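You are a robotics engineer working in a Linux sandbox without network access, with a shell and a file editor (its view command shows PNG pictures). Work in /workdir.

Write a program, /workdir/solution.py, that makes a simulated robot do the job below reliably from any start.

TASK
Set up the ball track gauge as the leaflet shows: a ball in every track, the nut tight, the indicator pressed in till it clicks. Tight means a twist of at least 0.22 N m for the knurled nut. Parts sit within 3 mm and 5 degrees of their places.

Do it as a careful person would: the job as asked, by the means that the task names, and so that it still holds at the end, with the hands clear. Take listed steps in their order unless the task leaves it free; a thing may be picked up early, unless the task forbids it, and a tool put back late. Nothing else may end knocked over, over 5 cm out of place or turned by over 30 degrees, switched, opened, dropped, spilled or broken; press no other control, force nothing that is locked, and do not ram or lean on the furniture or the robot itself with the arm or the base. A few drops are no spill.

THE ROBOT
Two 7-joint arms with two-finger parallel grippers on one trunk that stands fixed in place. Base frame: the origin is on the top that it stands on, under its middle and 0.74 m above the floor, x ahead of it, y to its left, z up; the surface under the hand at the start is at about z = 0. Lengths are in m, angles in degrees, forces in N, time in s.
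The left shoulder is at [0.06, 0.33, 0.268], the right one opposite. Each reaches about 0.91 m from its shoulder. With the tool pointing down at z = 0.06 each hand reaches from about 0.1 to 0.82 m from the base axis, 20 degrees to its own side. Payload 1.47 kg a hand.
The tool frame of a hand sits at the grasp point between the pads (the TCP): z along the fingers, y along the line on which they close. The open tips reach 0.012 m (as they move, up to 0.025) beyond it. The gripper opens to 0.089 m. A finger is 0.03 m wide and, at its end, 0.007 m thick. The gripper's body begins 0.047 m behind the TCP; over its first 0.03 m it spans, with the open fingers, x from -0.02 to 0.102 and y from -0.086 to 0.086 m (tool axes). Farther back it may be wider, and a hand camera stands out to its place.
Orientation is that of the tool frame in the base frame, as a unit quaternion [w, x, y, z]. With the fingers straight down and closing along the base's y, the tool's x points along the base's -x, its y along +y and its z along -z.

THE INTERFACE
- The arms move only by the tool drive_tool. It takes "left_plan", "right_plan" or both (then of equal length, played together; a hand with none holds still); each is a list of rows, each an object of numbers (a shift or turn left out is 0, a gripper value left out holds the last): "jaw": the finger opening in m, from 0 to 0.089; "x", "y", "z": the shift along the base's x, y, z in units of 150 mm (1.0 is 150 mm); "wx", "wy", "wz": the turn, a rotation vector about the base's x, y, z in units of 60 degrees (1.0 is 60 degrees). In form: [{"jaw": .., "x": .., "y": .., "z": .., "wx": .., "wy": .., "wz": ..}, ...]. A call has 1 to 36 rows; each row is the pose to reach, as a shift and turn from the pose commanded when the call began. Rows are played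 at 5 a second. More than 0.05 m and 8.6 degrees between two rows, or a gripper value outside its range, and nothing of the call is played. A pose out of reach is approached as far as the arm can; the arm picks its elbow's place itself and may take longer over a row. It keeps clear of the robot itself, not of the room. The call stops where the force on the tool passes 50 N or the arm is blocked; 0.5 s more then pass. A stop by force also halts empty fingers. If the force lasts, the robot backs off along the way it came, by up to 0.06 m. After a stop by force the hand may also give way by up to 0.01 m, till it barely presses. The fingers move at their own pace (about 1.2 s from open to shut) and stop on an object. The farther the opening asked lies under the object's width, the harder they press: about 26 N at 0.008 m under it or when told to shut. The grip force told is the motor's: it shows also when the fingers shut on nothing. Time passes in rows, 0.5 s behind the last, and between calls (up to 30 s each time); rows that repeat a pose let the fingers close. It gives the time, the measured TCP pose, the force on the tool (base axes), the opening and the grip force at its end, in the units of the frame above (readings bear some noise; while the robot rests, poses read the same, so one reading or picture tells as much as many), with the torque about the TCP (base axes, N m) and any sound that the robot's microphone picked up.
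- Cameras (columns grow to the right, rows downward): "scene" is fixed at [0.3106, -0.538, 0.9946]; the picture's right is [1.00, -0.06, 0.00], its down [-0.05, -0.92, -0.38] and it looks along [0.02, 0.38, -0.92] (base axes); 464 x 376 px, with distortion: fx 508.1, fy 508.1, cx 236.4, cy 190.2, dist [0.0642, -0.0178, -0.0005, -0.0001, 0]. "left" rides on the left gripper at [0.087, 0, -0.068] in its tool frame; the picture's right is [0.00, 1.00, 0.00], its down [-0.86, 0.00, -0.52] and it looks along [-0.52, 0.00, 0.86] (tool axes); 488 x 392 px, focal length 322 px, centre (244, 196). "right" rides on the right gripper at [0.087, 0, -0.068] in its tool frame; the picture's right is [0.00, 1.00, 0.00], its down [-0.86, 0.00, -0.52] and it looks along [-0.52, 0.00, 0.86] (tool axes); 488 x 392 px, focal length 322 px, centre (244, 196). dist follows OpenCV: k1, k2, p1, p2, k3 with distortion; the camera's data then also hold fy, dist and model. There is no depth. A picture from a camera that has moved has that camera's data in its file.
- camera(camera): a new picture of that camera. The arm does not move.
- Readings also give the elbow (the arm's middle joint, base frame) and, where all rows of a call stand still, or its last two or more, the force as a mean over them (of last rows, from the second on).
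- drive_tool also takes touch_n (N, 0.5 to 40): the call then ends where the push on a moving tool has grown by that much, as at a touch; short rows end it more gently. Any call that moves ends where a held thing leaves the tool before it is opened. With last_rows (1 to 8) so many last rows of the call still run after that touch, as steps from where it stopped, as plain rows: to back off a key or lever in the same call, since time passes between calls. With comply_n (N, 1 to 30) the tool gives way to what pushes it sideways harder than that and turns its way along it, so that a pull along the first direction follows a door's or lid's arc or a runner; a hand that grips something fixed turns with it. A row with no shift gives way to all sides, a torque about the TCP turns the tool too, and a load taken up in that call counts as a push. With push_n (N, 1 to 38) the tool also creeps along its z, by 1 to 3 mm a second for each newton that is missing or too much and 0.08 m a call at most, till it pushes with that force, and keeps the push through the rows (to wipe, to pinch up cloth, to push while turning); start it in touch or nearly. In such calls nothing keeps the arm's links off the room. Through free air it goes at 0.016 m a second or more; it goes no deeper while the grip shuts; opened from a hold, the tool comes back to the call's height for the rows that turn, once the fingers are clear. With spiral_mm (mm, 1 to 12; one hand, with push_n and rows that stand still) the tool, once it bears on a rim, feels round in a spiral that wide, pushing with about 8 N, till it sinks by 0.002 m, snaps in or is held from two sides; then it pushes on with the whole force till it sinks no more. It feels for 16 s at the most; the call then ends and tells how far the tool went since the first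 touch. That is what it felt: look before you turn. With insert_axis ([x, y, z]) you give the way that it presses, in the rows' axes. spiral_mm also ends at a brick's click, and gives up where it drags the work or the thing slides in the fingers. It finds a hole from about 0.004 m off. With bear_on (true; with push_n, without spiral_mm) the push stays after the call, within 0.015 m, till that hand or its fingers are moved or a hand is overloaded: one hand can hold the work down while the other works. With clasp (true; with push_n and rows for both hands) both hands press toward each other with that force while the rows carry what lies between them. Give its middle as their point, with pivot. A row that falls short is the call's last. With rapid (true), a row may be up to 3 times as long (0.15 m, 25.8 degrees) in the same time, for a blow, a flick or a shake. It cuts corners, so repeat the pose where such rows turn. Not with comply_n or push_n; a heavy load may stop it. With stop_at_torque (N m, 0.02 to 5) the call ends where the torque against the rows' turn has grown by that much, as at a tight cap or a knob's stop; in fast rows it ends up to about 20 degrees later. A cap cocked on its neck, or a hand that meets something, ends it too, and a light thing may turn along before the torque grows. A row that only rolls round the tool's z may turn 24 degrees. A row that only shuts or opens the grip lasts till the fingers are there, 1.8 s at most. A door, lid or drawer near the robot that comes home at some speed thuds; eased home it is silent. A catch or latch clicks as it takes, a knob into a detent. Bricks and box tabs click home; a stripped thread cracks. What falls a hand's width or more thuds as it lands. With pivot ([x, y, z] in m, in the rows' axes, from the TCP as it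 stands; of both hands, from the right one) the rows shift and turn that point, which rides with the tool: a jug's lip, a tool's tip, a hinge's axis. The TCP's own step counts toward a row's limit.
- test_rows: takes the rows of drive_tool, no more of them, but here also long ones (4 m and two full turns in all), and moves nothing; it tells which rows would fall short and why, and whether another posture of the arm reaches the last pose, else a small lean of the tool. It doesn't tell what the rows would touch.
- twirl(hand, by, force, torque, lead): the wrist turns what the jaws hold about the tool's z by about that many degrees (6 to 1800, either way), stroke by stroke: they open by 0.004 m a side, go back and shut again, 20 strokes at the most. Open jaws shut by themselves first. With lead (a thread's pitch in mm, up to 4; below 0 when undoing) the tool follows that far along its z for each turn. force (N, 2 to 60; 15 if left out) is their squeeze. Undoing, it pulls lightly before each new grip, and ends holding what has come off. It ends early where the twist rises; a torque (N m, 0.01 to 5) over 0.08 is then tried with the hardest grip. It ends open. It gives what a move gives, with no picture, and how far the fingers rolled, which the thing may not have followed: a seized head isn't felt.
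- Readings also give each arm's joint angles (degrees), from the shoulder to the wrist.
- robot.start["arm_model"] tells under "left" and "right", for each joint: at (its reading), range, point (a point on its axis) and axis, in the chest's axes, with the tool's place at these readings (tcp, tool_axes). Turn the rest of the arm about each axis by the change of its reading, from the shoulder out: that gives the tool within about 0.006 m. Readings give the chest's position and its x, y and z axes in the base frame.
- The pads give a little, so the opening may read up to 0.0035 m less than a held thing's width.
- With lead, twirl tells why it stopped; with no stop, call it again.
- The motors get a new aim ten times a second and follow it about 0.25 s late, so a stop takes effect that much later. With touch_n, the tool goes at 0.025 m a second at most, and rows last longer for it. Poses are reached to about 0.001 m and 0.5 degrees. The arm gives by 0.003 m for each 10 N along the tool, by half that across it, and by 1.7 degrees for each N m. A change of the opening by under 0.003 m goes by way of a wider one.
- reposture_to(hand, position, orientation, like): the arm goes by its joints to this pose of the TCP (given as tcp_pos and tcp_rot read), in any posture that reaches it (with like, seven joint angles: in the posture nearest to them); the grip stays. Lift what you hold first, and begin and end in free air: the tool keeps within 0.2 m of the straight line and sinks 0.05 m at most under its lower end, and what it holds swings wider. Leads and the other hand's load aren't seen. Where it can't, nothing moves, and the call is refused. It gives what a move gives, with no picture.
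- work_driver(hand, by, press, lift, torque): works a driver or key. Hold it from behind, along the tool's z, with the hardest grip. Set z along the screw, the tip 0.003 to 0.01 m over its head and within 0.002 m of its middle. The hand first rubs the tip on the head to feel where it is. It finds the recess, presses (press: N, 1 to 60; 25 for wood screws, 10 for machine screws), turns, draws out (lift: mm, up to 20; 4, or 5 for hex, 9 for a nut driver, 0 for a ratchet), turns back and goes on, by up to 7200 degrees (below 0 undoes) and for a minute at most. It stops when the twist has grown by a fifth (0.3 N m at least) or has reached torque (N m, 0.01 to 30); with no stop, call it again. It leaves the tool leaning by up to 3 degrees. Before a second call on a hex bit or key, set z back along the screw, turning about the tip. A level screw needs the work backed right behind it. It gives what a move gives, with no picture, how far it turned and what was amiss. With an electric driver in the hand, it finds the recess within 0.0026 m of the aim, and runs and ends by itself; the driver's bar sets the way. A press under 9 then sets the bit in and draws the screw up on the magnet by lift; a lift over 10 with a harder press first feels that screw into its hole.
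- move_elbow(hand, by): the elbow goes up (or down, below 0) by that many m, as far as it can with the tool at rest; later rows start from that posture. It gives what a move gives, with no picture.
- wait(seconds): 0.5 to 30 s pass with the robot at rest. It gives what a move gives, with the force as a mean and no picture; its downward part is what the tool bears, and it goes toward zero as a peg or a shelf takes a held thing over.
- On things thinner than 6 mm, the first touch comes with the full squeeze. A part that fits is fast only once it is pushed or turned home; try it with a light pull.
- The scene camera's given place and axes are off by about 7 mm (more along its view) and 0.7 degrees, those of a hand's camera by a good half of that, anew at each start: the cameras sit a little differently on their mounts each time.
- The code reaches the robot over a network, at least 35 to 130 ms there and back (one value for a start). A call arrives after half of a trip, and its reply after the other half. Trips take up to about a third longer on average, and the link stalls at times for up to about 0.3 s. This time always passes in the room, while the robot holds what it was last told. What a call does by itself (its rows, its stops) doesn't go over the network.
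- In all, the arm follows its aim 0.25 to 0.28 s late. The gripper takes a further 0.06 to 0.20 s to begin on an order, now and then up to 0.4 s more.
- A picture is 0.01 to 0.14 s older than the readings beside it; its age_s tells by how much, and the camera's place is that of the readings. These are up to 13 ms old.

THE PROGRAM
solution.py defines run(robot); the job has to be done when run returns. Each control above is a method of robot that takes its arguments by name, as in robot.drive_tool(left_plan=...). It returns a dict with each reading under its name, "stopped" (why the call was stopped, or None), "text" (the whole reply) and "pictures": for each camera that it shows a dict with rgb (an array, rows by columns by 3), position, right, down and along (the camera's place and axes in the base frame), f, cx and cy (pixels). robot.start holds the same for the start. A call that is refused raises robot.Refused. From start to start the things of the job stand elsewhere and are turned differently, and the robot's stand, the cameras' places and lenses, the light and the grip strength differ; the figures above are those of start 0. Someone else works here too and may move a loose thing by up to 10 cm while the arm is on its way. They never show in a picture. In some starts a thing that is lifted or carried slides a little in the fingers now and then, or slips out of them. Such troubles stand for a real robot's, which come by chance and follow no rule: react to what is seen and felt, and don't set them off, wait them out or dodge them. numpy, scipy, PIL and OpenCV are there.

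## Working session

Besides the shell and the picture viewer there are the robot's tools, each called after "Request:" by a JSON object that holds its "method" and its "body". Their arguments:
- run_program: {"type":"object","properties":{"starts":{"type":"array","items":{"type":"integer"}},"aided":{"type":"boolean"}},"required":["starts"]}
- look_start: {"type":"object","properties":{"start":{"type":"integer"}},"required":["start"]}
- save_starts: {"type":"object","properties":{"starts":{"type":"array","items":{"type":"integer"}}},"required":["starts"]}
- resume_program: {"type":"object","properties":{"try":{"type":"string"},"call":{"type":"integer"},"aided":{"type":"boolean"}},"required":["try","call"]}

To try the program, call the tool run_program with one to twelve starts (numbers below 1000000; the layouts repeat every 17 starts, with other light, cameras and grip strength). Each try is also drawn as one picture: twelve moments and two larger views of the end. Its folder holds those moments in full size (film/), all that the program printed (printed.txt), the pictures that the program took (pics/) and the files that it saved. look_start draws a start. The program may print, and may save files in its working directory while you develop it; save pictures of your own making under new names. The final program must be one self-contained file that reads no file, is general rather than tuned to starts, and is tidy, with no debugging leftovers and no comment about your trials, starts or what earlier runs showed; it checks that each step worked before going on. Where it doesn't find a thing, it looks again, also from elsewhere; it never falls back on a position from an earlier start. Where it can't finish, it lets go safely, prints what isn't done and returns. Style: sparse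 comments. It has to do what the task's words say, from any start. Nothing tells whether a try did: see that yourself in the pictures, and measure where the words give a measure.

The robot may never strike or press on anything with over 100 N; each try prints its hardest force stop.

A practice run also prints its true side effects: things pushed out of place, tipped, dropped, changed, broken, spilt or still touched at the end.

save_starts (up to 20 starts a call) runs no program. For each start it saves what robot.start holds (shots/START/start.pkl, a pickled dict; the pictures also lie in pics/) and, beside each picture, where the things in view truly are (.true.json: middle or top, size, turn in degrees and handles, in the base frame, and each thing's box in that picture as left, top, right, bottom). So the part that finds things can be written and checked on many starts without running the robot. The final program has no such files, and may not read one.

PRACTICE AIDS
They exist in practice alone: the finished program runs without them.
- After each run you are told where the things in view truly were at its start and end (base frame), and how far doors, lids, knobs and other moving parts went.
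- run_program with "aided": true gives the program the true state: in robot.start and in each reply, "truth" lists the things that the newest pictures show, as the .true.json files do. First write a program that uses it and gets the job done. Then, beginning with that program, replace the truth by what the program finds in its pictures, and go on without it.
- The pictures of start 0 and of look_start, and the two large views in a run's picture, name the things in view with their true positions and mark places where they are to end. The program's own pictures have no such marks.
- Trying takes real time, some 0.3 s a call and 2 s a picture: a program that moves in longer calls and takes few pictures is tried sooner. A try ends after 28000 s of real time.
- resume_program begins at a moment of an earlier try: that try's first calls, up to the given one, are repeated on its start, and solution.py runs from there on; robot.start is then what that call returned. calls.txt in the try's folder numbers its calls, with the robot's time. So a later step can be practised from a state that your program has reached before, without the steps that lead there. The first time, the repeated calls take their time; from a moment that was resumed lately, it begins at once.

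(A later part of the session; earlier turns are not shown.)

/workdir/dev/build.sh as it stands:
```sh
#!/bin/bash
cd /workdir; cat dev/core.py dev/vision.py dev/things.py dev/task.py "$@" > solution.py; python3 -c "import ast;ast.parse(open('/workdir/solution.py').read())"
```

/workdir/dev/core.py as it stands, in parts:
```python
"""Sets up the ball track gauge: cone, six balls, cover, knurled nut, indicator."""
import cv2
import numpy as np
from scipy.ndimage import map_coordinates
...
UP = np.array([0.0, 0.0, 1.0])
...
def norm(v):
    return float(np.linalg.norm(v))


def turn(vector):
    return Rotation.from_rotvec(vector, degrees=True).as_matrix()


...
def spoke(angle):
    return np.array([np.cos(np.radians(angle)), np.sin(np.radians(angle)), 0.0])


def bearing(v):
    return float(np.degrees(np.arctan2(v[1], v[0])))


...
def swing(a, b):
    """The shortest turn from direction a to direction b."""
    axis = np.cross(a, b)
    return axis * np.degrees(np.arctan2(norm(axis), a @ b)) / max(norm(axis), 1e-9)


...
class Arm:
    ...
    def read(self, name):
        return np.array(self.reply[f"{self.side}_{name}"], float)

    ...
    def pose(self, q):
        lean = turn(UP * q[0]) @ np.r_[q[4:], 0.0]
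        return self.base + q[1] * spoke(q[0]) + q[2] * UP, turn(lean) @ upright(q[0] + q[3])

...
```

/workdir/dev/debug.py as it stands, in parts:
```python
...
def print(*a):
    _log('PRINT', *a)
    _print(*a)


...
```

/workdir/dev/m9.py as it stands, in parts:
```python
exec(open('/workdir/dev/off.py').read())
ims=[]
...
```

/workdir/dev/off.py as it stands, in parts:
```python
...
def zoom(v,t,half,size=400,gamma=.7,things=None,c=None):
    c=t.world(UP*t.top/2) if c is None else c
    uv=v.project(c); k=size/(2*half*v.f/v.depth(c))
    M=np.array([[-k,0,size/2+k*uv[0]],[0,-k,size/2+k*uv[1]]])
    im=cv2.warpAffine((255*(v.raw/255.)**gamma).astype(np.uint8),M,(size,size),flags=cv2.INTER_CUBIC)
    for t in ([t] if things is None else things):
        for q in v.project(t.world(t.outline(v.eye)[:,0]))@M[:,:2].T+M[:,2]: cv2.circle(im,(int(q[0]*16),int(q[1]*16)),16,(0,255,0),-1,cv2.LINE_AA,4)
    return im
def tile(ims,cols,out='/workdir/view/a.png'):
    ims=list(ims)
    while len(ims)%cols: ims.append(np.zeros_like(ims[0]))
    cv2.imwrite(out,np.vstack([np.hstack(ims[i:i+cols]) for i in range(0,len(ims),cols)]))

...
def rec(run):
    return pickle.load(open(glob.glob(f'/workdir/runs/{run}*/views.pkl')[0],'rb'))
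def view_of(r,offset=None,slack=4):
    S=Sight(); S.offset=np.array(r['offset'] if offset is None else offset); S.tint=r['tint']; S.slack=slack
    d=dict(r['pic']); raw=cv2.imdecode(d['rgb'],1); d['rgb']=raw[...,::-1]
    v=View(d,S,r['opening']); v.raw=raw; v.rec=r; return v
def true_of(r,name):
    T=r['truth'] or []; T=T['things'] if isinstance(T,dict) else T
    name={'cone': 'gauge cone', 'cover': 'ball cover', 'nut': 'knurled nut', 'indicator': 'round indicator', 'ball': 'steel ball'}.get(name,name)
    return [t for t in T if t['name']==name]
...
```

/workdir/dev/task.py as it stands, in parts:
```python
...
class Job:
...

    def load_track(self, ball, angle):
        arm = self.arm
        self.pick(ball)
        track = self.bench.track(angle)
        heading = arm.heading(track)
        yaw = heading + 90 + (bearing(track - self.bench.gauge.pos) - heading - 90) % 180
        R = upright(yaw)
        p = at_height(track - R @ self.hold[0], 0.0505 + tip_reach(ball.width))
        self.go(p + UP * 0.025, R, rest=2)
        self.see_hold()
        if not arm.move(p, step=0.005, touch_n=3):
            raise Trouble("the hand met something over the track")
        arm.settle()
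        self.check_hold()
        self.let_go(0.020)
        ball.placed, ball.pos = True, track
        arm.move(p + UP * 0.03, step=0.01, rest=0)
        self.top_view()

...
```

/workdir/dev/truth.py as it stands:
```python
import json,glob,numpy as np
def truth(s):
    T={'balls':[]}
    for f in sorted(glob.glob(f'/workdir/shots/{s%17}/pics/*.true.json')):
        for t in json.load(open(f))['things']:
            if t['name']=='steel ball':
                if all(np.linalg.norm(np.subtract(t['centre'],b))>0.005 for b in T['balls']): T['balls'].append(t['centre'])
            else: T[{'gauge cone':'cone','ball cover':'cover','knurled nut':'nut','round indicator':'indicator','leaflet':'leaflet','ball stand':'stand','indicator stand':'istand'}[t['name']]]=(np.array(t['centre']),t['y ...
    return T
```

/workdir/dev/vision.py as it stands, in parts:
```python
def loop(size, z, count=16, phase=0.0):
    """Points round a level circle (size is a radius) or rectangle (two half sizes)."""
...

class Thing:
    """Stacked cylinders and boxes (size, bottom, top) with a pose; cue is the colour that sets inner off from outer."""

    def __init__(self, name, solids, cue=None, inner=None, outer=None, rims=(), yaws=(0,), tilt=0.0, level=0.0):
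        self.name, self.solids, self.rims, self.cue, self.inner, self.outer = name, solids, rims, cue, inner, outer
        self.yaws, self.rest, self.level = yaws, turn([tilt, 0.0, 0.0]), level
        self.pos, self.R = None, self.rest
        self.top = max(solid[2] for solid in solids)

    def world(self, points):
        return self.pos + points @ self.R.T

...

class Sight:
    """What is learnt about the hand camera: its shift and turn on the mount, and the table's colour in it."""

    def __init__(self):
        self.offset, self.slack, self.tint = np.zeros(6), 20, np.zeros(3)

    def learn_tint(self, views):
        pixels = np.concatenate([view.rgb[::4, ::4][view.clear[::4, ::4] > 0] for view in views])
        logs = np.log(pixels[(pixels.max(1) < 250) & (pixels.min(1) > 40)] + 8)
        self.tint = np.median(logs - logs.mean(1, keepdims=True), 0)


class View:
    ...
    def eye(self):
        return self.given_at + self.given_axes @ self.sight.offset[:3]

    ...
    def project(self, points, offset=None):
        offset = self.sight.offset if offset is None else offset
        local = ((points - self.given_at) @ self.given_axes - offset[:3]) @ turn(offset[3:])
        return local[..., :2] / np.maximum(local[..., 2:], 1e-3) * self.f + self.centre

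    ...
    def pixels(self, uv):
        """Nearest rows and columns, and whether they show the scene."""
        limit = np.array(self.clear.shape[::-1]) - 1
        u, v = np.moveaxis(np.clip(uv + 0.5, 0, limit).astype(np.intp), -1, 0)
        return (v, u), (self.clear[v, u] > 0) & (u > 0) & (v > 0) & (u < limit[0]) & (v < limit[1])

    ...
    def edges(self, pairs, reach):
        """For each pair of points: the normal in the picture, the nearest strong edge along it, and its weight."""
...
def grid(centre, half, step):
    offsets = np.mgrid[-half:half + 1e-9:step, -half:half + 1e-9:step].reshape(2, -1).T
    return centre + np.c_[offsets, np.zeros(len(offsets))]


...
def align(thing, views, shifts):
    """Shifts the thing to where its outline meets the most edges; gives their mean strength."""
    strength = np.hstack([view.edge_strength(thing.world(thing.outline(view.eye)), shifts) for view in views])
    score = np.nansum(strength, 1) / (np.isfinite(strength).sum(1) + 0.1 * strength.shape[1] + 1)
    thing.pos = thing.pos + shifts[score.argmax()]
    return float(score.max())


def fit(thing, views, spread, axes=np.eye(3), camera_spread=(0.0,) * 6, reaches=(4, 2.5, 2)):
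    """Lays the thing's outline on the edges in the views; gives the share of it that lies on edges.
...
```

View /workdir/view/a.png

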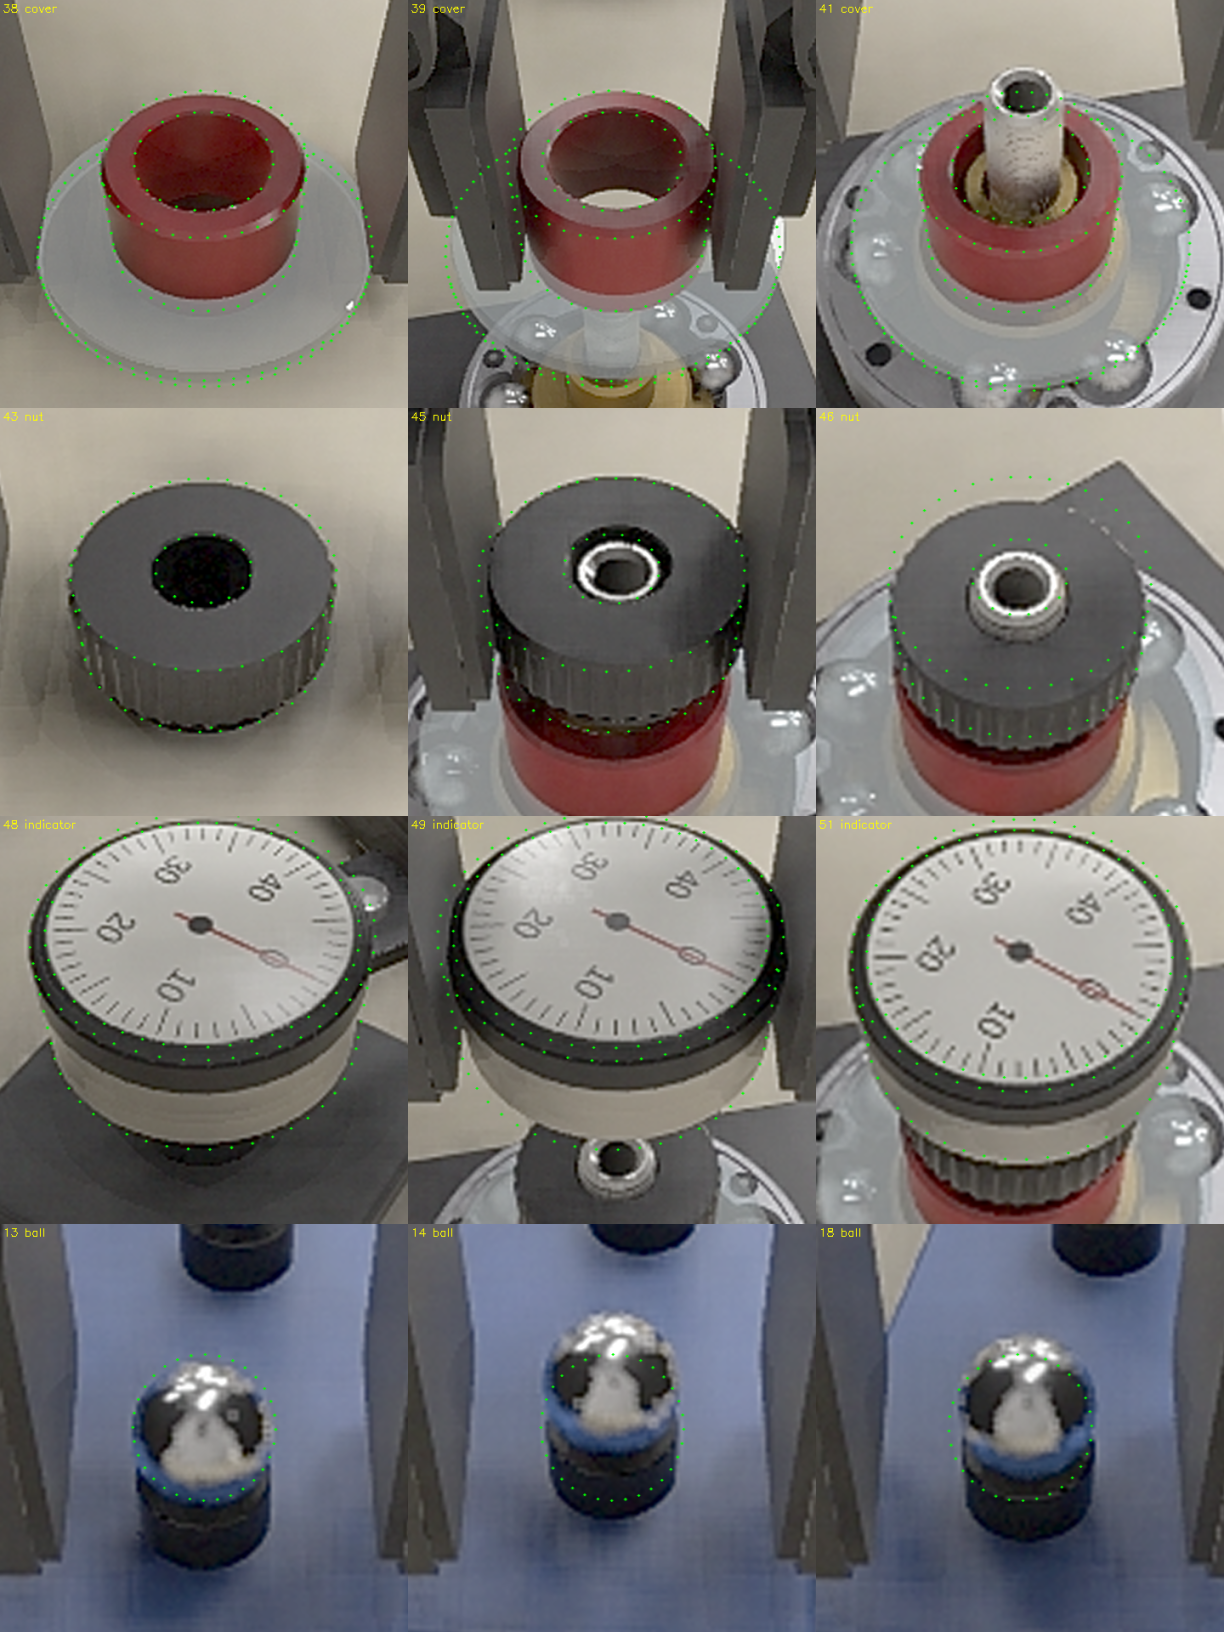

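```bash
cd /workdir && cat > dev/ba3.py <<'E'
exec(open('/workdir/dev/off.py').read())
from scipy.optimize import least_squares
def ballmodel(m):
    t=Thing('ball',[(m['pr'],-.0064,m['pz'])]); base=t.outline
    def outline(eye):
        way=(eye-t.pos)@t.R-UP*.007
        c=UP*.007+np.stack([loop(m['br'],0.,32),loop(m['br'],0.,32,.01)],1)@turn(swing(UP,way/norm(way))).T
        p=base(eye); w=(eye-t.pos)-p[:,0]; w/=np.linalg.norm(w,axis=1,keepdims=True)
        return np.concatenate([c,p[np.linalg.norm(np.cross(UP*.007-p[:,0],w),axis=1)>.0073]])
    t.outline=outline; return t
M={'cover':(dict(dr=31,d0=.3,dz=4,hr=17,hz=20,br=11.6,bz=21),lambda m:Thing('cover',[(m['dr'],m['d0'],m['dz']),(m['hr'],m['dz'],m['hz'])],rims=[(m['br'],m['bz'])]),0,.0475),
   'nut':(dict(r=16.3,z0=4,z1=16,br=6.1),lambda m:Thing('nut',[(m['r'],m['z0'],m['z1'])],rims=[(m['br'],m['z1'])]),0,.069),
   'indicator':(dict(r=19,z0=16,z1=28.5,R=20.3,z2=32.5,f=18.3,fz=33),lambda m:Thing('indicator',[(m['r'],m['z0'],m['z1']),(m['R'],m['z1'],m['z2'])],rims=[(m['f'],m['fz'])]),.014,.0765),
   'ball':(dict(pr=7,pz=.7,br=7),ballmodel,.0183,0)}
ims=[]
for name in sys.argv[1].split(','):
    D,make,level,seat=M[name]; keys=list(D); x0=[D[k] for k in keys]; nd=len(x0); sig=[1.5]*nd; obs=[]
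    for run in sys.argv[2:]:
        R=rec(run); last=None
        for i,r in enumerate(R):
            v=view_of(r); c=[p for k,p,_ in r['things'] if k==name]
            if not c: continue
            p=min(c,key=lambda p:norm((p-v.tool_p)[:2]))
            if 'sees' in r['tag'] and norm((p-v.tool_p)[:2])<.012 and abs(p[2]-level)<.002 and (name=='ball')==('load_track' in r['tag']):
                T=true_of(r,name); tp=min([np.array(t['centre']) for t in T],key=lambda q:norm((q-p)[:2]))
                if last is None or norm(tp-last)>.002: ip=len(x0); x0+=list(tp[:2]*1e3+[.5,.5]); sig+=[3,3]
                last=tp; obs.append((v,ip,level))
            elif 'verify' in r['tag'] and norm((p-v.tool_p)[:2])<.012 and abs(p[2]-seat)<.006 and name!='ball' and (name!='nut' or 'tighten' in r['tag']) and (name!='cover' or i<len(R)-8):
                ip=len(x0); x0+=list(r['things'][0][1][:2]*1e3); sig+=[.15,.15]; obs.append((v,ip,seat))
    x0=np.array(x0,float); sig=np.array(sig); x=x0.copy()
    def thing(x,o):
        t=make({k:a/1e3 for k,a in zip(keys,x)}); t.pos=np.r_[x[o[1]:o[1]+2]/1e3,o[2]]; return t
    for reach in (5,4,3,2,2,2):
        data=[]
        for o in obs:
            v=o[0]; t=thing(x,o); loc=t.outline(v.eye); J=np.zeros((len(loc),3,nd))
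            for k in range(nd):
                l2=thing(x+1e-4*np.eye(len(x))[k],o).outline(v.eye)[:,0]
                d=loc[:,None,0]-l2[None]; j=np.linalg.norm(d,axis=2).argmin(1); dd=(l2[j]-loc[:,0])/1e-4; J[:,:,k]=dd*(np.abs(dd).max(1,keepdims=True)<2e-3)
            shown,n,e,w=v.edges(t.world(loc),reach); data.append((o,loc[shown,0],J[shown],n[shown],e[shown],w[shown]))
        xs=x.copy()
        def res(x,split=False):
            out=[((o[0].project(P+J@(x-xs)[:nd]+np.r_[x[o[1]:o[1]+2]/1e3,o[2]])-e)*n).sum(1)*w for o,P,J,n,e,w in data]
            return out if split else np.concatenate(out+[(x-x0)/sig])
        x=least_squares(res,x,loss='cauchy',f_scale=.3*reach,max_nfev=8).x
    print(name,{k:round(float(a),2) for k,a in zip(keys,x)},'\n  dxy',(x-x0)[nd:nd+24],'\n  rms',np.array([np.sqrt(np.mean(r**2)) for r in res(x,True)])[:24])
    for o in [obs[1],obs[2],obs[-2],obs[-1]]:
        t=thing(x,o); ims.append(zoom(o[0],t,{'cover':.036,'ball':.02}.get(name,.027),380,gamma=.55))
tile(ims,4)
E
python3 dev/ba3.py cover,nut,indicator,ball 014_start4 014_start13 014_start1
```

```text
cover {'dr': 30.86, 'd0': 0.55, 'dz': 4.65, 'hr': 16.8, 'hz': 19.82, 'br': 11.41, 'bz': 20.65} 
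  dxy [-0.39  0.72  0.51 -0.21  0.59  0.26 -0.2   0.96 -0.03  0.59 -1.04  1.08] 
  rms [0.33 0.56 0.71 0.36 0.49 0.67 0.74 0.27 0.55]
nut {'r': 16.28, 'z0': 3.71, 'z1': 15.62, 'br': 6.42} 
  dxy [-0.63  0.99  0.26  0.07  0.33 -0.2   0.7  -0.11 -1.25  0.82] 
  rms [0.56 0.69 0.81 0.64 0.73 0.82 0.66 0.83]
indicator {'r': 20.19, 'z0': 17.14, 'z1': 27.02, 'R': 20.34, 'z2': 31.14, 'f': 18.12, 'fz': 32.95} 
  dxy [ 0.2   0.13  0.61  0.44  0.58 -0.57  0.43  0.2 ] 
  rms [0.58 0.45 0.49 0.58 0.44 0.54 0.5  0.65]
ball {'pr': 6.95, 'pz': -0.25, 'br': 5.74} 
  dxy [-0.45  0.79 -0.52  0.55 -0.55 -0.14 -0.4   0.25 -0.65  0.51 -0.86  0.65  0.24 -0.71  0.68 -0.9   0.56 -0.83  0.75 -0.26  0.16 -0.98  0.52 -0.35] 
  rms [0.68 0.85 0.91 0.62 0.88 1.03 0.76 1.18 0.78 0.87 0.78 0.9  0.89 0.78 0.89 1.06 0.83 0.68 0.83 0.81 0.79 0.82 0.98 0.82]
```

View /workdir/view/a.png

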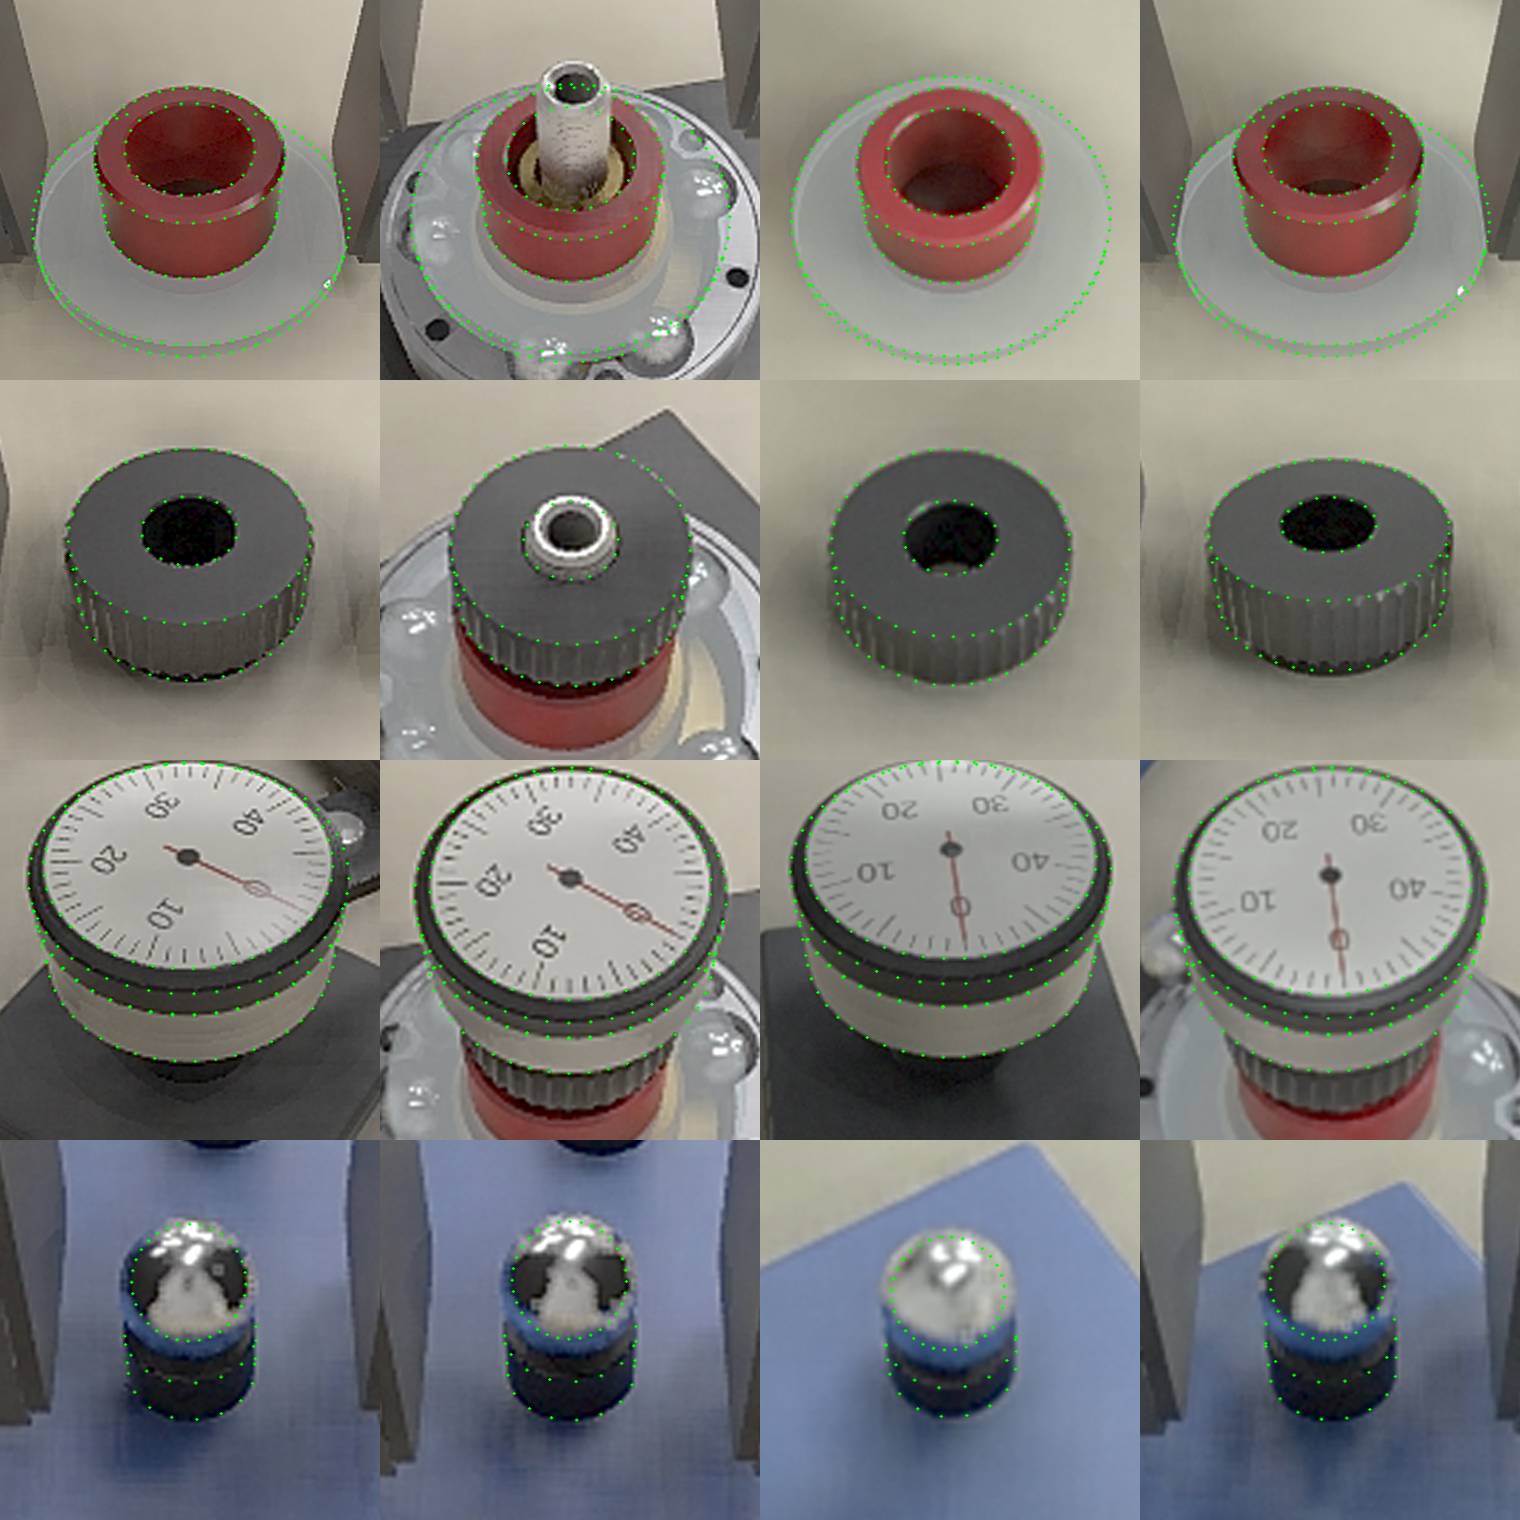

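```bash
cd /workdir && python3 - <<'E'
s=open('dev/vision.py').read()
a=s.index('class Thing:'); b=s.index('class Sight:')
s=s[:a]+'''class Solid(NamedTuple):
    """An upright cylinder (size is its radius) or box (two half sizes)."""
    size: object
    low: float
    high: float
    at: tuple = (0.0, 0.0, 0.0)

    def gap(self, points):
        x, y, z = np.moveaxis(points - self.at, -1, 0)
        sides = [np.abs(x) - self.size[0], np.abs(y) - self.size[1]] if np.ndim(self.size) else [np.hypot(x, y) - self.size]
        out = np.array(sides + [np.maximum(self.low - z, z - self.high)])
        return np.linalg.norm(np.maximum(out, 0), axis=0) + np.minimum(out.max(0), 0)

    def outline(self, eye):
        """Pairs of neighbouring points along its rims and upright edges."""
        count, eye = 8 * int(np.clip(np.max(self.size) / 0.002, 2, 12)), eye - self.at
        pairs = [np.stack([loop(self.size, z, count), loop(self.size, z, count, 0.01)], 1) for z in {self.low, self.high}]
        if np.ndim(self.size):
            corners = loop(self.size, 0.0, 4)
        else:
            half = np.degrees(np.arccos(self.size / max(norm(eye[:2]), self.size)))
            corners = [self.size * spoke(bearing(eye) + side * half) for side in (-1, 1)]
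        pairs += [[[c + UP * z, c + UP * (z + 1e-4)]] for c in corners for z in np.arange(self.low + 0.001, self.high, 0.002)]
        return np.concatenate(pairs) + self.at


class Thing:
    """Solids with a pose. The colour named by cue sets the inner points off from the outer ones; level is its z at rest."""

    def __init__(self, name, solids, cue=None, inner=None, outer=None, yaws=(0,), tilt=0.0, level=0.0):
        self.name, self.solids, self.cue, self.inner, self.outer = name, [Solid(*s) for s in solids], cue, inner, outer
        self.yaws, self.rest, self.level = yaws, turn([tilt, 0.0, 0.0]), level
        self.pos, self.R = None, self.rest
        self.top = max(solid.high for solid in self.solids)

    def world(self, points):
        return self.pos + points @ self.R.T

    def gap(self, points):
        """Signed distance of points from the thing."""
        local = (points - self.pos) @ self.R
        return np.min([solid.gap(local) for solid in self.solids], 0)

    def outline(self, eye):
        """The pairs of points on the edges that show from eye, in the thing's frame."""
        pairs = np.concatenate([solid.outline((eye - self.pos) @ self.R) for solid in self.solids])
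        points = self.world(pairs[:, 0])
        ways = (eye - points) / np.linalg.norm(eye - points, axis=1, keepdims=True)
        rays = points[:, None] + ways[:, None] * np.geomspace(0.0005, 0.09, 22)[:, None]
        return pairs[self.gap(rays).min(1) > -1e-4]


'''+s[b:]
open('dev/vision.py','w').write(s)
s=open('dev/core.py').read()
s=s.replace('import cv2\n','from typing import NamedTuple\n\nimport cv2\n').replace('from scipy.optimize import least_squares\n','')
open('dev/core.py','w').write(s)
E
cat > dev/things.py <<'E'


TRACKS = (69, 111, 189, 231, 309, 351)
TRACK_RADIUS, RING_TOP, POST_TOP = 0.028, 0.044, 0.0875
PEDESTALS = [(x, y, 0.0) for x in (-0.042, 0.0, 0.042) for y in (-0.021, 0.021)]
BALL_RADIUS, BALL_LEVEL = 0.007, 0.0183


class Part(Thing):
    """A thing to pick up: its width, the height of the finger tips on it, and the height of its foot once in place."""

    def __init__(self, name, width, tips, seat, *shape, **more):
        super().__init__(name, *shape, **more)
        self.width, self.tips, self.seat, self.opening = width, tips, seat, width + 0.022


class Ball(Part):
    def __init__(self, pedestal):
        super().__init__("ball", 2 * BALL_RADIUS, 0.002, 0.033, [(BALL_RADIUS, 0.0, 2 * BALL_RADIUS)])
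        self.opening, self.pedestal = 0.030, pedestal

    def disc(self, eye, radius, count=32, phase=0.0):
        """A circle round the ball's middle, square to the line of sight, in the ball's frame."""
        way = (eye - self.pos) @ self.R - UP * BALL_RADIUS
        return UP * BALL_RADIUS + loop(radius, 0.0, count, phase) @ turn(swing(UP, way / norm(way))).T

    def outline(self, eye):
        return np.stack([self.disc(eye, BALL_RADIUS), self.disc(eye, BALL_RADIUS, phase=0.01)], 1)


class Bench:
    """The things on the table, sized as their edges show in pictures."""

    def __init__(self):
        self.gauge = Thing("gauge", [((0.0648, 0.0548), 0.0003, 0.0169), (0.0397, 0.0169, 0.0435), (0.0062, 0.0169, 0.086)],
                           "dark", loop((0.056, 0.047), 0.016, 24), loop((0.078, 0.068), 0.008, 24), yaws=range(0, 180, 12))
        self.leaflet = Thing("leaflet", [((0.21, 0.158), -0.002, 0.0)], "grey", loop((0.195, 0.143), 0.0, 40),
                             loop((0.225, 0.173), 0.0, 40), yaws=range(0, 360, 5), tilt=57.0, level=0.1325)
        self.stand = Thing("ball stand", [((0.065, 0.0433), 0.0003, 0.0119)] + [(0.007, 0.0119, 0.0183, at) for at in PEDESTALS],
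                           "blue", loop((0.059, 0.037), 0.008, 24), loop((0.076, 0.054), 0.005, 24), yaws=range(0, 180, 12))
        self.cone = Part("cone", 0.022, 0.032, 0.018,
                         [(0.0281, 0.0003, 0.0133), (0.0208, 0.0133, 0.0266), (0.011, 0.0266, 0.0434), (0.0064, 0.0434, 0.0434)],
                         "gold", loop(0.018, 0.018), loop(0.044, 0.012))
        self.cover = Part("cover", 0.034, 0.007, 0.0475, [(0.0309, 0.0005, 0.0046), (0.0168, 0.0046, 0.0198), (0.0114, 0.0206, 0.0206)],
                          "red", loop(0.0145, 0.013), loop(0.029, 0.010))
        self.nut = Part("nut", 0.0335, 0.004, 0.069, [(0.0163, 0.0037, 0.0156), (0.0064, 0.0156, 0.0156)],
                        "dark", loop(0.012, 0.012), loop(0.026, 0.009))
        self.indicator = Part("indicator", 0.0406, 0.016, 0.0765,
                              [(0.002, 0.0, 0.0171), (0.0202, 0.0171, 0.027), (0.0203, 0.027, 0.0311), (0.0181, 0.033, 0.033)],
                              "light", loop(0.013, 0.033), loop(0.024, 0.030), level=0.014)
        self.balls = [Ball(np.add(at, UP * BALL_LEVEL)) for at in PEDESTALS]
        self.block = Thing("indicator stand", [(0.040, 0.0, 0.016), (0.012, 0.016, 0.026)])
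        self.ears = Thing("gauge's ears", [((0.089, 0.012), 0.0, 0.009)])
        self.mast = Thing("mast", [(0.050, 0.0, 0.10)])
        self.mast.pos = np.zeros(3)

    def things(self, but=()):
        return [thing for thing in (self.gauge, self.leaflet, self.stand, self.cone, self.cover, self.nut, self.indicator,
                                    self.block, self.ears, self.mast, *self.balls) if thing.pos is not None and thing not in but]

    def company(self, thing):
        """The thing and what shares its place."""
        return (thing, *self.balls) + {self.indicator: (self.block,), self.gauge: (self.ears,)}.get(thing, ())

    def gap(self, points, but=()):
        return np.min([thing.gap(points) for thing in self.things(but)], 0)

    def track(self, angle, radius=TRACK_RADIUS, z=0.033):
        return self.gauge.world(radius * spoke(angle) + z * UP)
E
cat > dev/m11.py <<'E'
exec(open('/workdir/dev/off.py').read())
B=Bench()
for run in ('014_start4','014_start13','014_start1'):
    R=rec(run); ref=None; print(run)
    B.gauge.pos,B.gauge.R=R[8]['things'][0][1:]
    for i,r in enumerate(R):
        if 'top_view' in r['tag']:
            v=view_of(r); b=Ball(None); P=[]
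            for a in TRACKS:
                b.pos=B.track(a); P.append(b.world(np.vstack([b.disc(v.eye,q,n) for q,n in((.0015,6),(.0035,12),(.0052,18))])))
            def logs(P):
                idx,sh=v.pixels(v.project(P)); return np.where(sh[...,None],np.log(cv2.GaussianBlur(v.rgb,(0,0),.7)+20)[idx],np.nan)
            cur=logs(np.array(P)); base=logs(B.gauge.world(np.vstack([loop(.038,RING_TOP,48),loop(.016,.048,24),loop((.058,.048),.017,48)])))
            if ref is None: ref,b0=cur,base; continue
            d=np.linalg.norm(cur-ref-np.nanmedian(base-b0,0),axis=-1)
            print('  ',i,np.nanmedian(d,1),np.nanmean(d,1))
    e=[]
    for i,r in enumerate(R):
        if 'sees' in r['tag'] and 'load_track' in r['tag']:
            v=view_of(r); t=B.stand; t.pos,t.R=[x[1:] for x in R[18]['things'] if x[0]=='ball stand'][0]; t.pos=t.pos+[.004,-.005,0]; p0=t.pos
            a=align(t,[v],grid(np.zeros(3),.014,.001)); q=fit(t,[v],(.01,.01,0,0,0,5),reaches=(4,2.5,2))
            P=t.world(np.array(PEDESTALS)); p=P[np.linalg.norm((P-v.tool_p)[:,:2],axis=1).argmin()]
            tp=min([np.array(x['centre']) for x in true_of(r,'ball')],key=lambda c:norm((c-p)[:2]))
            e.append('%.2f/%.2f(%.1f %.1f)'%(a,q,*((p-tp)[:2]*1e3)))
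    print(' '.join(e))
E
python3 dev/m11.py
```

```text
014_start4
   16 [0.91 0.04 0.08 0.03 0.05 0.07] [0.88 0.1  0.1  0.05 0.07 0.09]
   20 [0.81 1.19 0.07 0.09 0.06 0.06] [0.84 1.24 0.12 0.12 0.09 0.09]
   24 [0.88 1.3  1.56 0.07 0.08 0.06] [0.88 1.29 1.6  0.1  0.12 0.08]
   28 [0.87 1.23 1.6  0.92 0.07 0.05] [0.88 1.29 1.61 1.12 0.11 0.07]
   32 [0.83 1.42 1.73 0.92 0.86 0.07] [0.86 1.32 1.68 0.99 0.86 0.11]
   36 [0.88 1.37 1.69 0.96 0.83 1.71] [0.9  1.3  1.66 1.06 0.8  1.46]
   52 [0.8  0.94 1.85 1.39 1.3  1.92] [0.86 1.03 1.64 1.38 1.14 1.98]
0.62/0.85(-0.0 1.3) 0.59/0.82(0.2 1.3) 0.60/0.83(0.1 1.3) 0.68/0.88(0.3 1.2) 0.66/0.82(-0.3 1.1) 0.69/0.87(-0.2 0.3) 0.65/0.84(-0.2 0.6) 0.73/0.86(-0.4 1.0) 0.71/0.87(0.3 0.8) 0.75/0.91(-0.2 1.1) 0.72/0.86(-0.2 1.1) 0.77/0.94(-0.1 1.1) 0.74/0.91(-0.5 1.3)
014_start13
   18 [1.1  0.07 0.1  0.05 0.06 0.08] [1.17 0.1  0.14 0.09 0.15 0.1 ]
   23 [1.02 0.82 0.08 0.07 0.09 0.05] [1.17 0.94 0.11 0.12 0.15 0.07]
   29 [1.12 0.87 1.1  0.05 0.08 0.07] [1.19 0.95 1.39 0.08 0.18 0.09]
   39 [1.04 0.77 1.25 1.09 0.09 0.08] [1.16 0.87 1.39 1.19 0.2  0.11]
   43 [1.12 0.8  1.24 1.1  0.13 0.09] [1.16 0.89 1.39 1.2  0.48 0.1 ]
   49 [1.12 0.79 1.21 1.15 0.22 0.15] [1.17 0.92 1.39 1.2  0.49 0.16]
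   68 [1.07 0.64 1.27 1.38 1.01 2.41] [1.19 0.76 1.38 1.42 1.22 2.07]
0.64/0.84(0.6 0.1) 0.53/0.69(0.7 -0.4) 0.66/0.79(0.7 0.0) 0.59/0.64(1.1 -0.7) 0.57/0.66(1.1 -0.4) 0.70/0.90(0.8 -0.6) 0.57/0.81(1.1 -0.1) 0.63/0.88(0.7 -0.3) 0.63/0.84(0.8 -0.3) 0.69/0.81(1.2 0.3) 0.65/0.77(1.3 0.2) 0.71/0.82(1.2 0.1) 0.65/0.76(1.2 0.1) 0.71/0.82(1.0 0.2) 0.64/0.73(1.6 0.3) 0.71/0.82(1.2 0.2) 0.65/0.76(1.3 0.0) 0.73/0.92(0.5 -0.3) 0.63/0.83(0.6 -0.4) 0.76/0.90(0.6 0.5) 0.66/0.82(0.6 0.3) 0.66/0.83(0.5 0.1) 0.68/0.84(0.8 0.2)
014_start1
   15 [0.82 0.08 0.06 0.09 0.09 0.07] [0.92 0.08 0.09 0.11 0.1  0.09]
   19 [0.89 1.03 0.06 0.05 0.04 0.05] [0.91 0.98 0.11 0.1  0.05 0.07]
   31 [0.84 0.99 1.65 0.04 0.06 0.04] [0.93 1.   1.69 0.06 0.1  0.05]
   35 [0.94 0.96 1.77 1.52 0.09 0.07] [0.94 1.05 1.75 1.64 0.11 0.08]
   40 [0.85 0.92 1.63 1.74 1.55 0.09] [0.9  0.95 1.68 1.64 1.45 0.09]
   44 [0.87 1.02 1.68 1.81 1.23 1.99] [0.95 1.01 1.71 1.76 1.33 1.71]
0.62/0.80(0.3 1.1) 0.57/0.79(0.3 0.7) 0.68/0.87(0.5 1.0) 0.59/0.61(0.3 0.7) 0.65/0.86(0.3 1.1) 0.62/0.82(0.3 1.0) 0.65/0.84(0.5 1.0) 0.60/0.79(0.6 1.2) 0.67/0.85(0.6 1.0) 0.63/0.83(0.5 0.9) 0.66/0.85(0.1 1.1) 0.61/0.80(0.6 1.1) 0.59/0.81(0.4 1.0) 0.60/0.81(0.1 1.0) 0.76/0.79(0.4 0.9) 0.71/0.69(0.4 0.8) 0.75/0.93(0.0 0.7) 0.70/0.87(0.3 0.9) 0.70/0.87(0.2 0.7) 0.78/0.88(0.5 1.0) 0.75/0.77(0.6 1.0)
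```

```bash
cd /workdir; ls; ls dev; cat dev/build.sh; cat dev/core.py
```

```text
dev
pics
runs
shots
solution.py
start0
view
ba.py
ba2.py
ba3.py
build.sh
core.py
debug.py
e1.py
e2.py
e3.py
e4.py
e5.py
e6.py
e7.py
e8.py
geo.py
lib0.py
m1.py
m10.py
m11.py
m2.py
m3.py
m4.py
m5.py
m6.py
m7.py
m8.py
m9.py
mont.py
off.py
task.py
things.py
truth.py
vision.py
#!/bin/bash
cd /workdir; cat dev/core.py dev/vision.py dev/things.py dev/task.py "$@" > solution.py; python3 -c "import ast;ast.parse(open('/workdir/solution.py').read())"
"""Sets up the ball track gauge: cone, six balls, cover, knurled nut, indicator."""
from typing import NamedTuple

import cv2
import numpy as np
from scipy.ndimage import map_coordinates
from scipy.spatial.transform import Rotation

UP = np.array([0.0, 0.0, 1.0])
CAMERA_AT = np.array([0.0864, 0.0, -0.0678])
CAMERA_AXES = np.array([[0.0, -0.85584, -0.51723], [1.0, 0.0, 0.0], [0.0, -0.51723, 0.85584]])


class Trouble(Exception):
    pass


def norm(v):
    return float(np.linalg.norm(v))


def turn(vector):
    return Rotation.from_rotvec(vector, degrees=True).as_matrix()


def turn_of(matrix):
    return Rotation.from_matrix(matrix).as_rotvec(degrees=True)


def spoke(angle):
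    return np.array([np.cos(np.radians(angle)), np.sin(np.radians(angle)), 0.0])


def bearing(v):
    return float(np.degrees(np.arctan2(v[1], v[0])))


def at_height(p, z):
    return np.array([p[0], p[1], z])


def upright(yaw, pitch=0.0):
    """Tool axes with the fingers down and the camera facing along yaw; pitch swings the fingers that way."""
    return turn(UP * yaw) @ turn([0.0, 180.0 - pitch, 0.0])


def swing(a, b):
    """The shortest turn from direction a to direction b."""
    axis = np.cross(a, b)
    return axis * np.degrees(np.arctan2(norm(axis), a @ b)) / max(norm(axis), 1e-9)


def tip_reach(opening):
    """How far the finger tips stand beyond the TCP; the fingers ride on 55 mm links."""
    return np.sqrt(0.055 ** 2 - (opening / 2 - 0.0085) ** 2) - 0.030


class Arm:
    """One arm, moved in absolute poses."""

    def __init__(self, robot, side):
        self.robot, self.side, self.reply = robot, side, robot.start
        self.base = at_height(np.add(robot.start["chest position"], robot.start["arm_model"][side]["point"][0]), 0.0)
        self.heard = ""
        self.sync()

    def read(self, name):
        return np.array(self.reply[f"{self.side}_{name}"], float)

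    @property
    def pos(self):
        return self.read("tcp_pos")

    @property
    def rot(self):
        return Rotation.from_quat(np.roll(self.read("tcp_rot"), -1)).as_matrix()

    @property
    def opening(self):
        return float(self.read("gripper_width"))

    def sync(self):
        self.p, self.R = self.pos, self.rot

    def take(self, reply):
        self.reply = reply
        self.heard += " ".join(line for line in reply["text"].splitlines() if line.startswith("heard"))

    def heading(self, p):
        return bearing(p - self.base)

    def polar(self, p, R):
        """Heading, radius, height, wrist roll and lean: a straight line in these keeps off the arm's foot and stops."""
        heading, lean = self.heading(p), swing(-UP, R[:, 2])
        roll = (bearing(-(turn(-lean) @ R)[:, 0]) - heading) % 360
        return np.r_[heading, norm((p - self.base)[:2]), p[2], roll, (turn(-UP * heading) @ lean)[:2]]

    def pose(self, q):
        lean = turn(UP * q[0]) @ np.r_[q[4:], 0.0]
        return self.base + q[1] * spoke(q[0]) + q[2] * UP, turn(lean) @ upright(q[0] + q[3])

    def path(self, goals, step=0.04, start=None):
        poses, here = [], start or (self.p, self.R)
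        for goal in goals:
            a, b = self.polar(*here), self.polar(*goal)
            d = np.abs(b - a)
            length = norm([np.radians(d[0]) * max(a[1], b[1]), d[1], d[2]])
            count = int(np.ceil(max(length / step, (abs((b - a)[[0, 3]].sum()) + norm(d[4:]) + 0.6 * d[0]) / 7.5, 1)))
            for t in np.arange(1, count + 1) / count:
                p, R = self.pose(a + (b - a) * t)
                poses.append((here[0] + (goal[0] - here[0]) * t if length < 0.12 else p, R))
            here = goal
        return poses

    def rows(self, poses, jaw=None):
        names = ("x", "y", "z", "wx", "wy", "wz")
        rows = [dict(zip(names, np.r_[(p - self.p) / 0.15, turn_of(R @ self.R.T) / 60].tolist())) for p, R in poses]
        return {f"{self.side}_plan": rows if jaw is None else [dict(row, jaw=float(jaw)) for row in rows]}

    def play(self, poses, jaw=None, **options):
        """True if the hand got to the last pose."""
        while poses:
            count = 1
            while count < min(len(poses), 36) and norm(turn_of(poses[count][1] @ self.R.T)) < 170:
                count += 1
            self.take(self.robot.drive_tool(**self.rows(poses[:count], jaw), **options))
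            (self.p, self.R), poses = poses[count - 1], poses[count:]
            clipped, miss = "out of reach" in self.reply["text"], norm(self.pos - self.p)
            if self.reply["stopped"] or clipped or miss > 0.012 or "push_n" in options:
                self.sync()
            if self.reply["stopped"] or (clipped and miss > 0.004):
                return False
        return True

    def move(self, p=None, R=None, step=0.04, rest=1, **options):
        goal = (self.p if p is None else np.array(p, float), self.R if R is None else R)
        return self.play(self.path([goal], step) + [goal] * rest, **options)

    def settle(self, within=0.001, tries=3):
        """Works off the joints' dead band by the pose readings."""
        p, R = self.p, self.R
        for _ in range(tries):
            miss, twist = p - self.pos, turn_of(R @ self.rot.T)
            if norm(miss * [1, 1, 0.7]) < within and norm(twist) < 0.6:
                break
            if not self.play([(p + 0.7 * miss, turn(0.7 * twist * (norm(twist) > 0.3)) @ R)]):
                return False
            self.p, self.R = p, R
        return True

    def grip(self, opening):
        self.play([(self.p, self.R)], jaw=opening)
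        if abs(self.opening - opening) > 0.002:
            self.play([(self.p, self.R)] * 2, jaw=opening)
        return self.opening

    def reaches(self, goals):
        poses = self.path(goals)
        poses = poses[::-1][::-(-len(poses) // 36)][::-1]
        return "short" not in self.robot.test_rows(**self.rows(poses))["text"]

    def aim_camera(self, target, distance, roll=180.0, pitch=-31.1):
        R = upright(self.heading(target) + roll, pitch)
        return target - R @ (CAMERA_AXES[:, 2] * distance + CAMERA_AT), R
```

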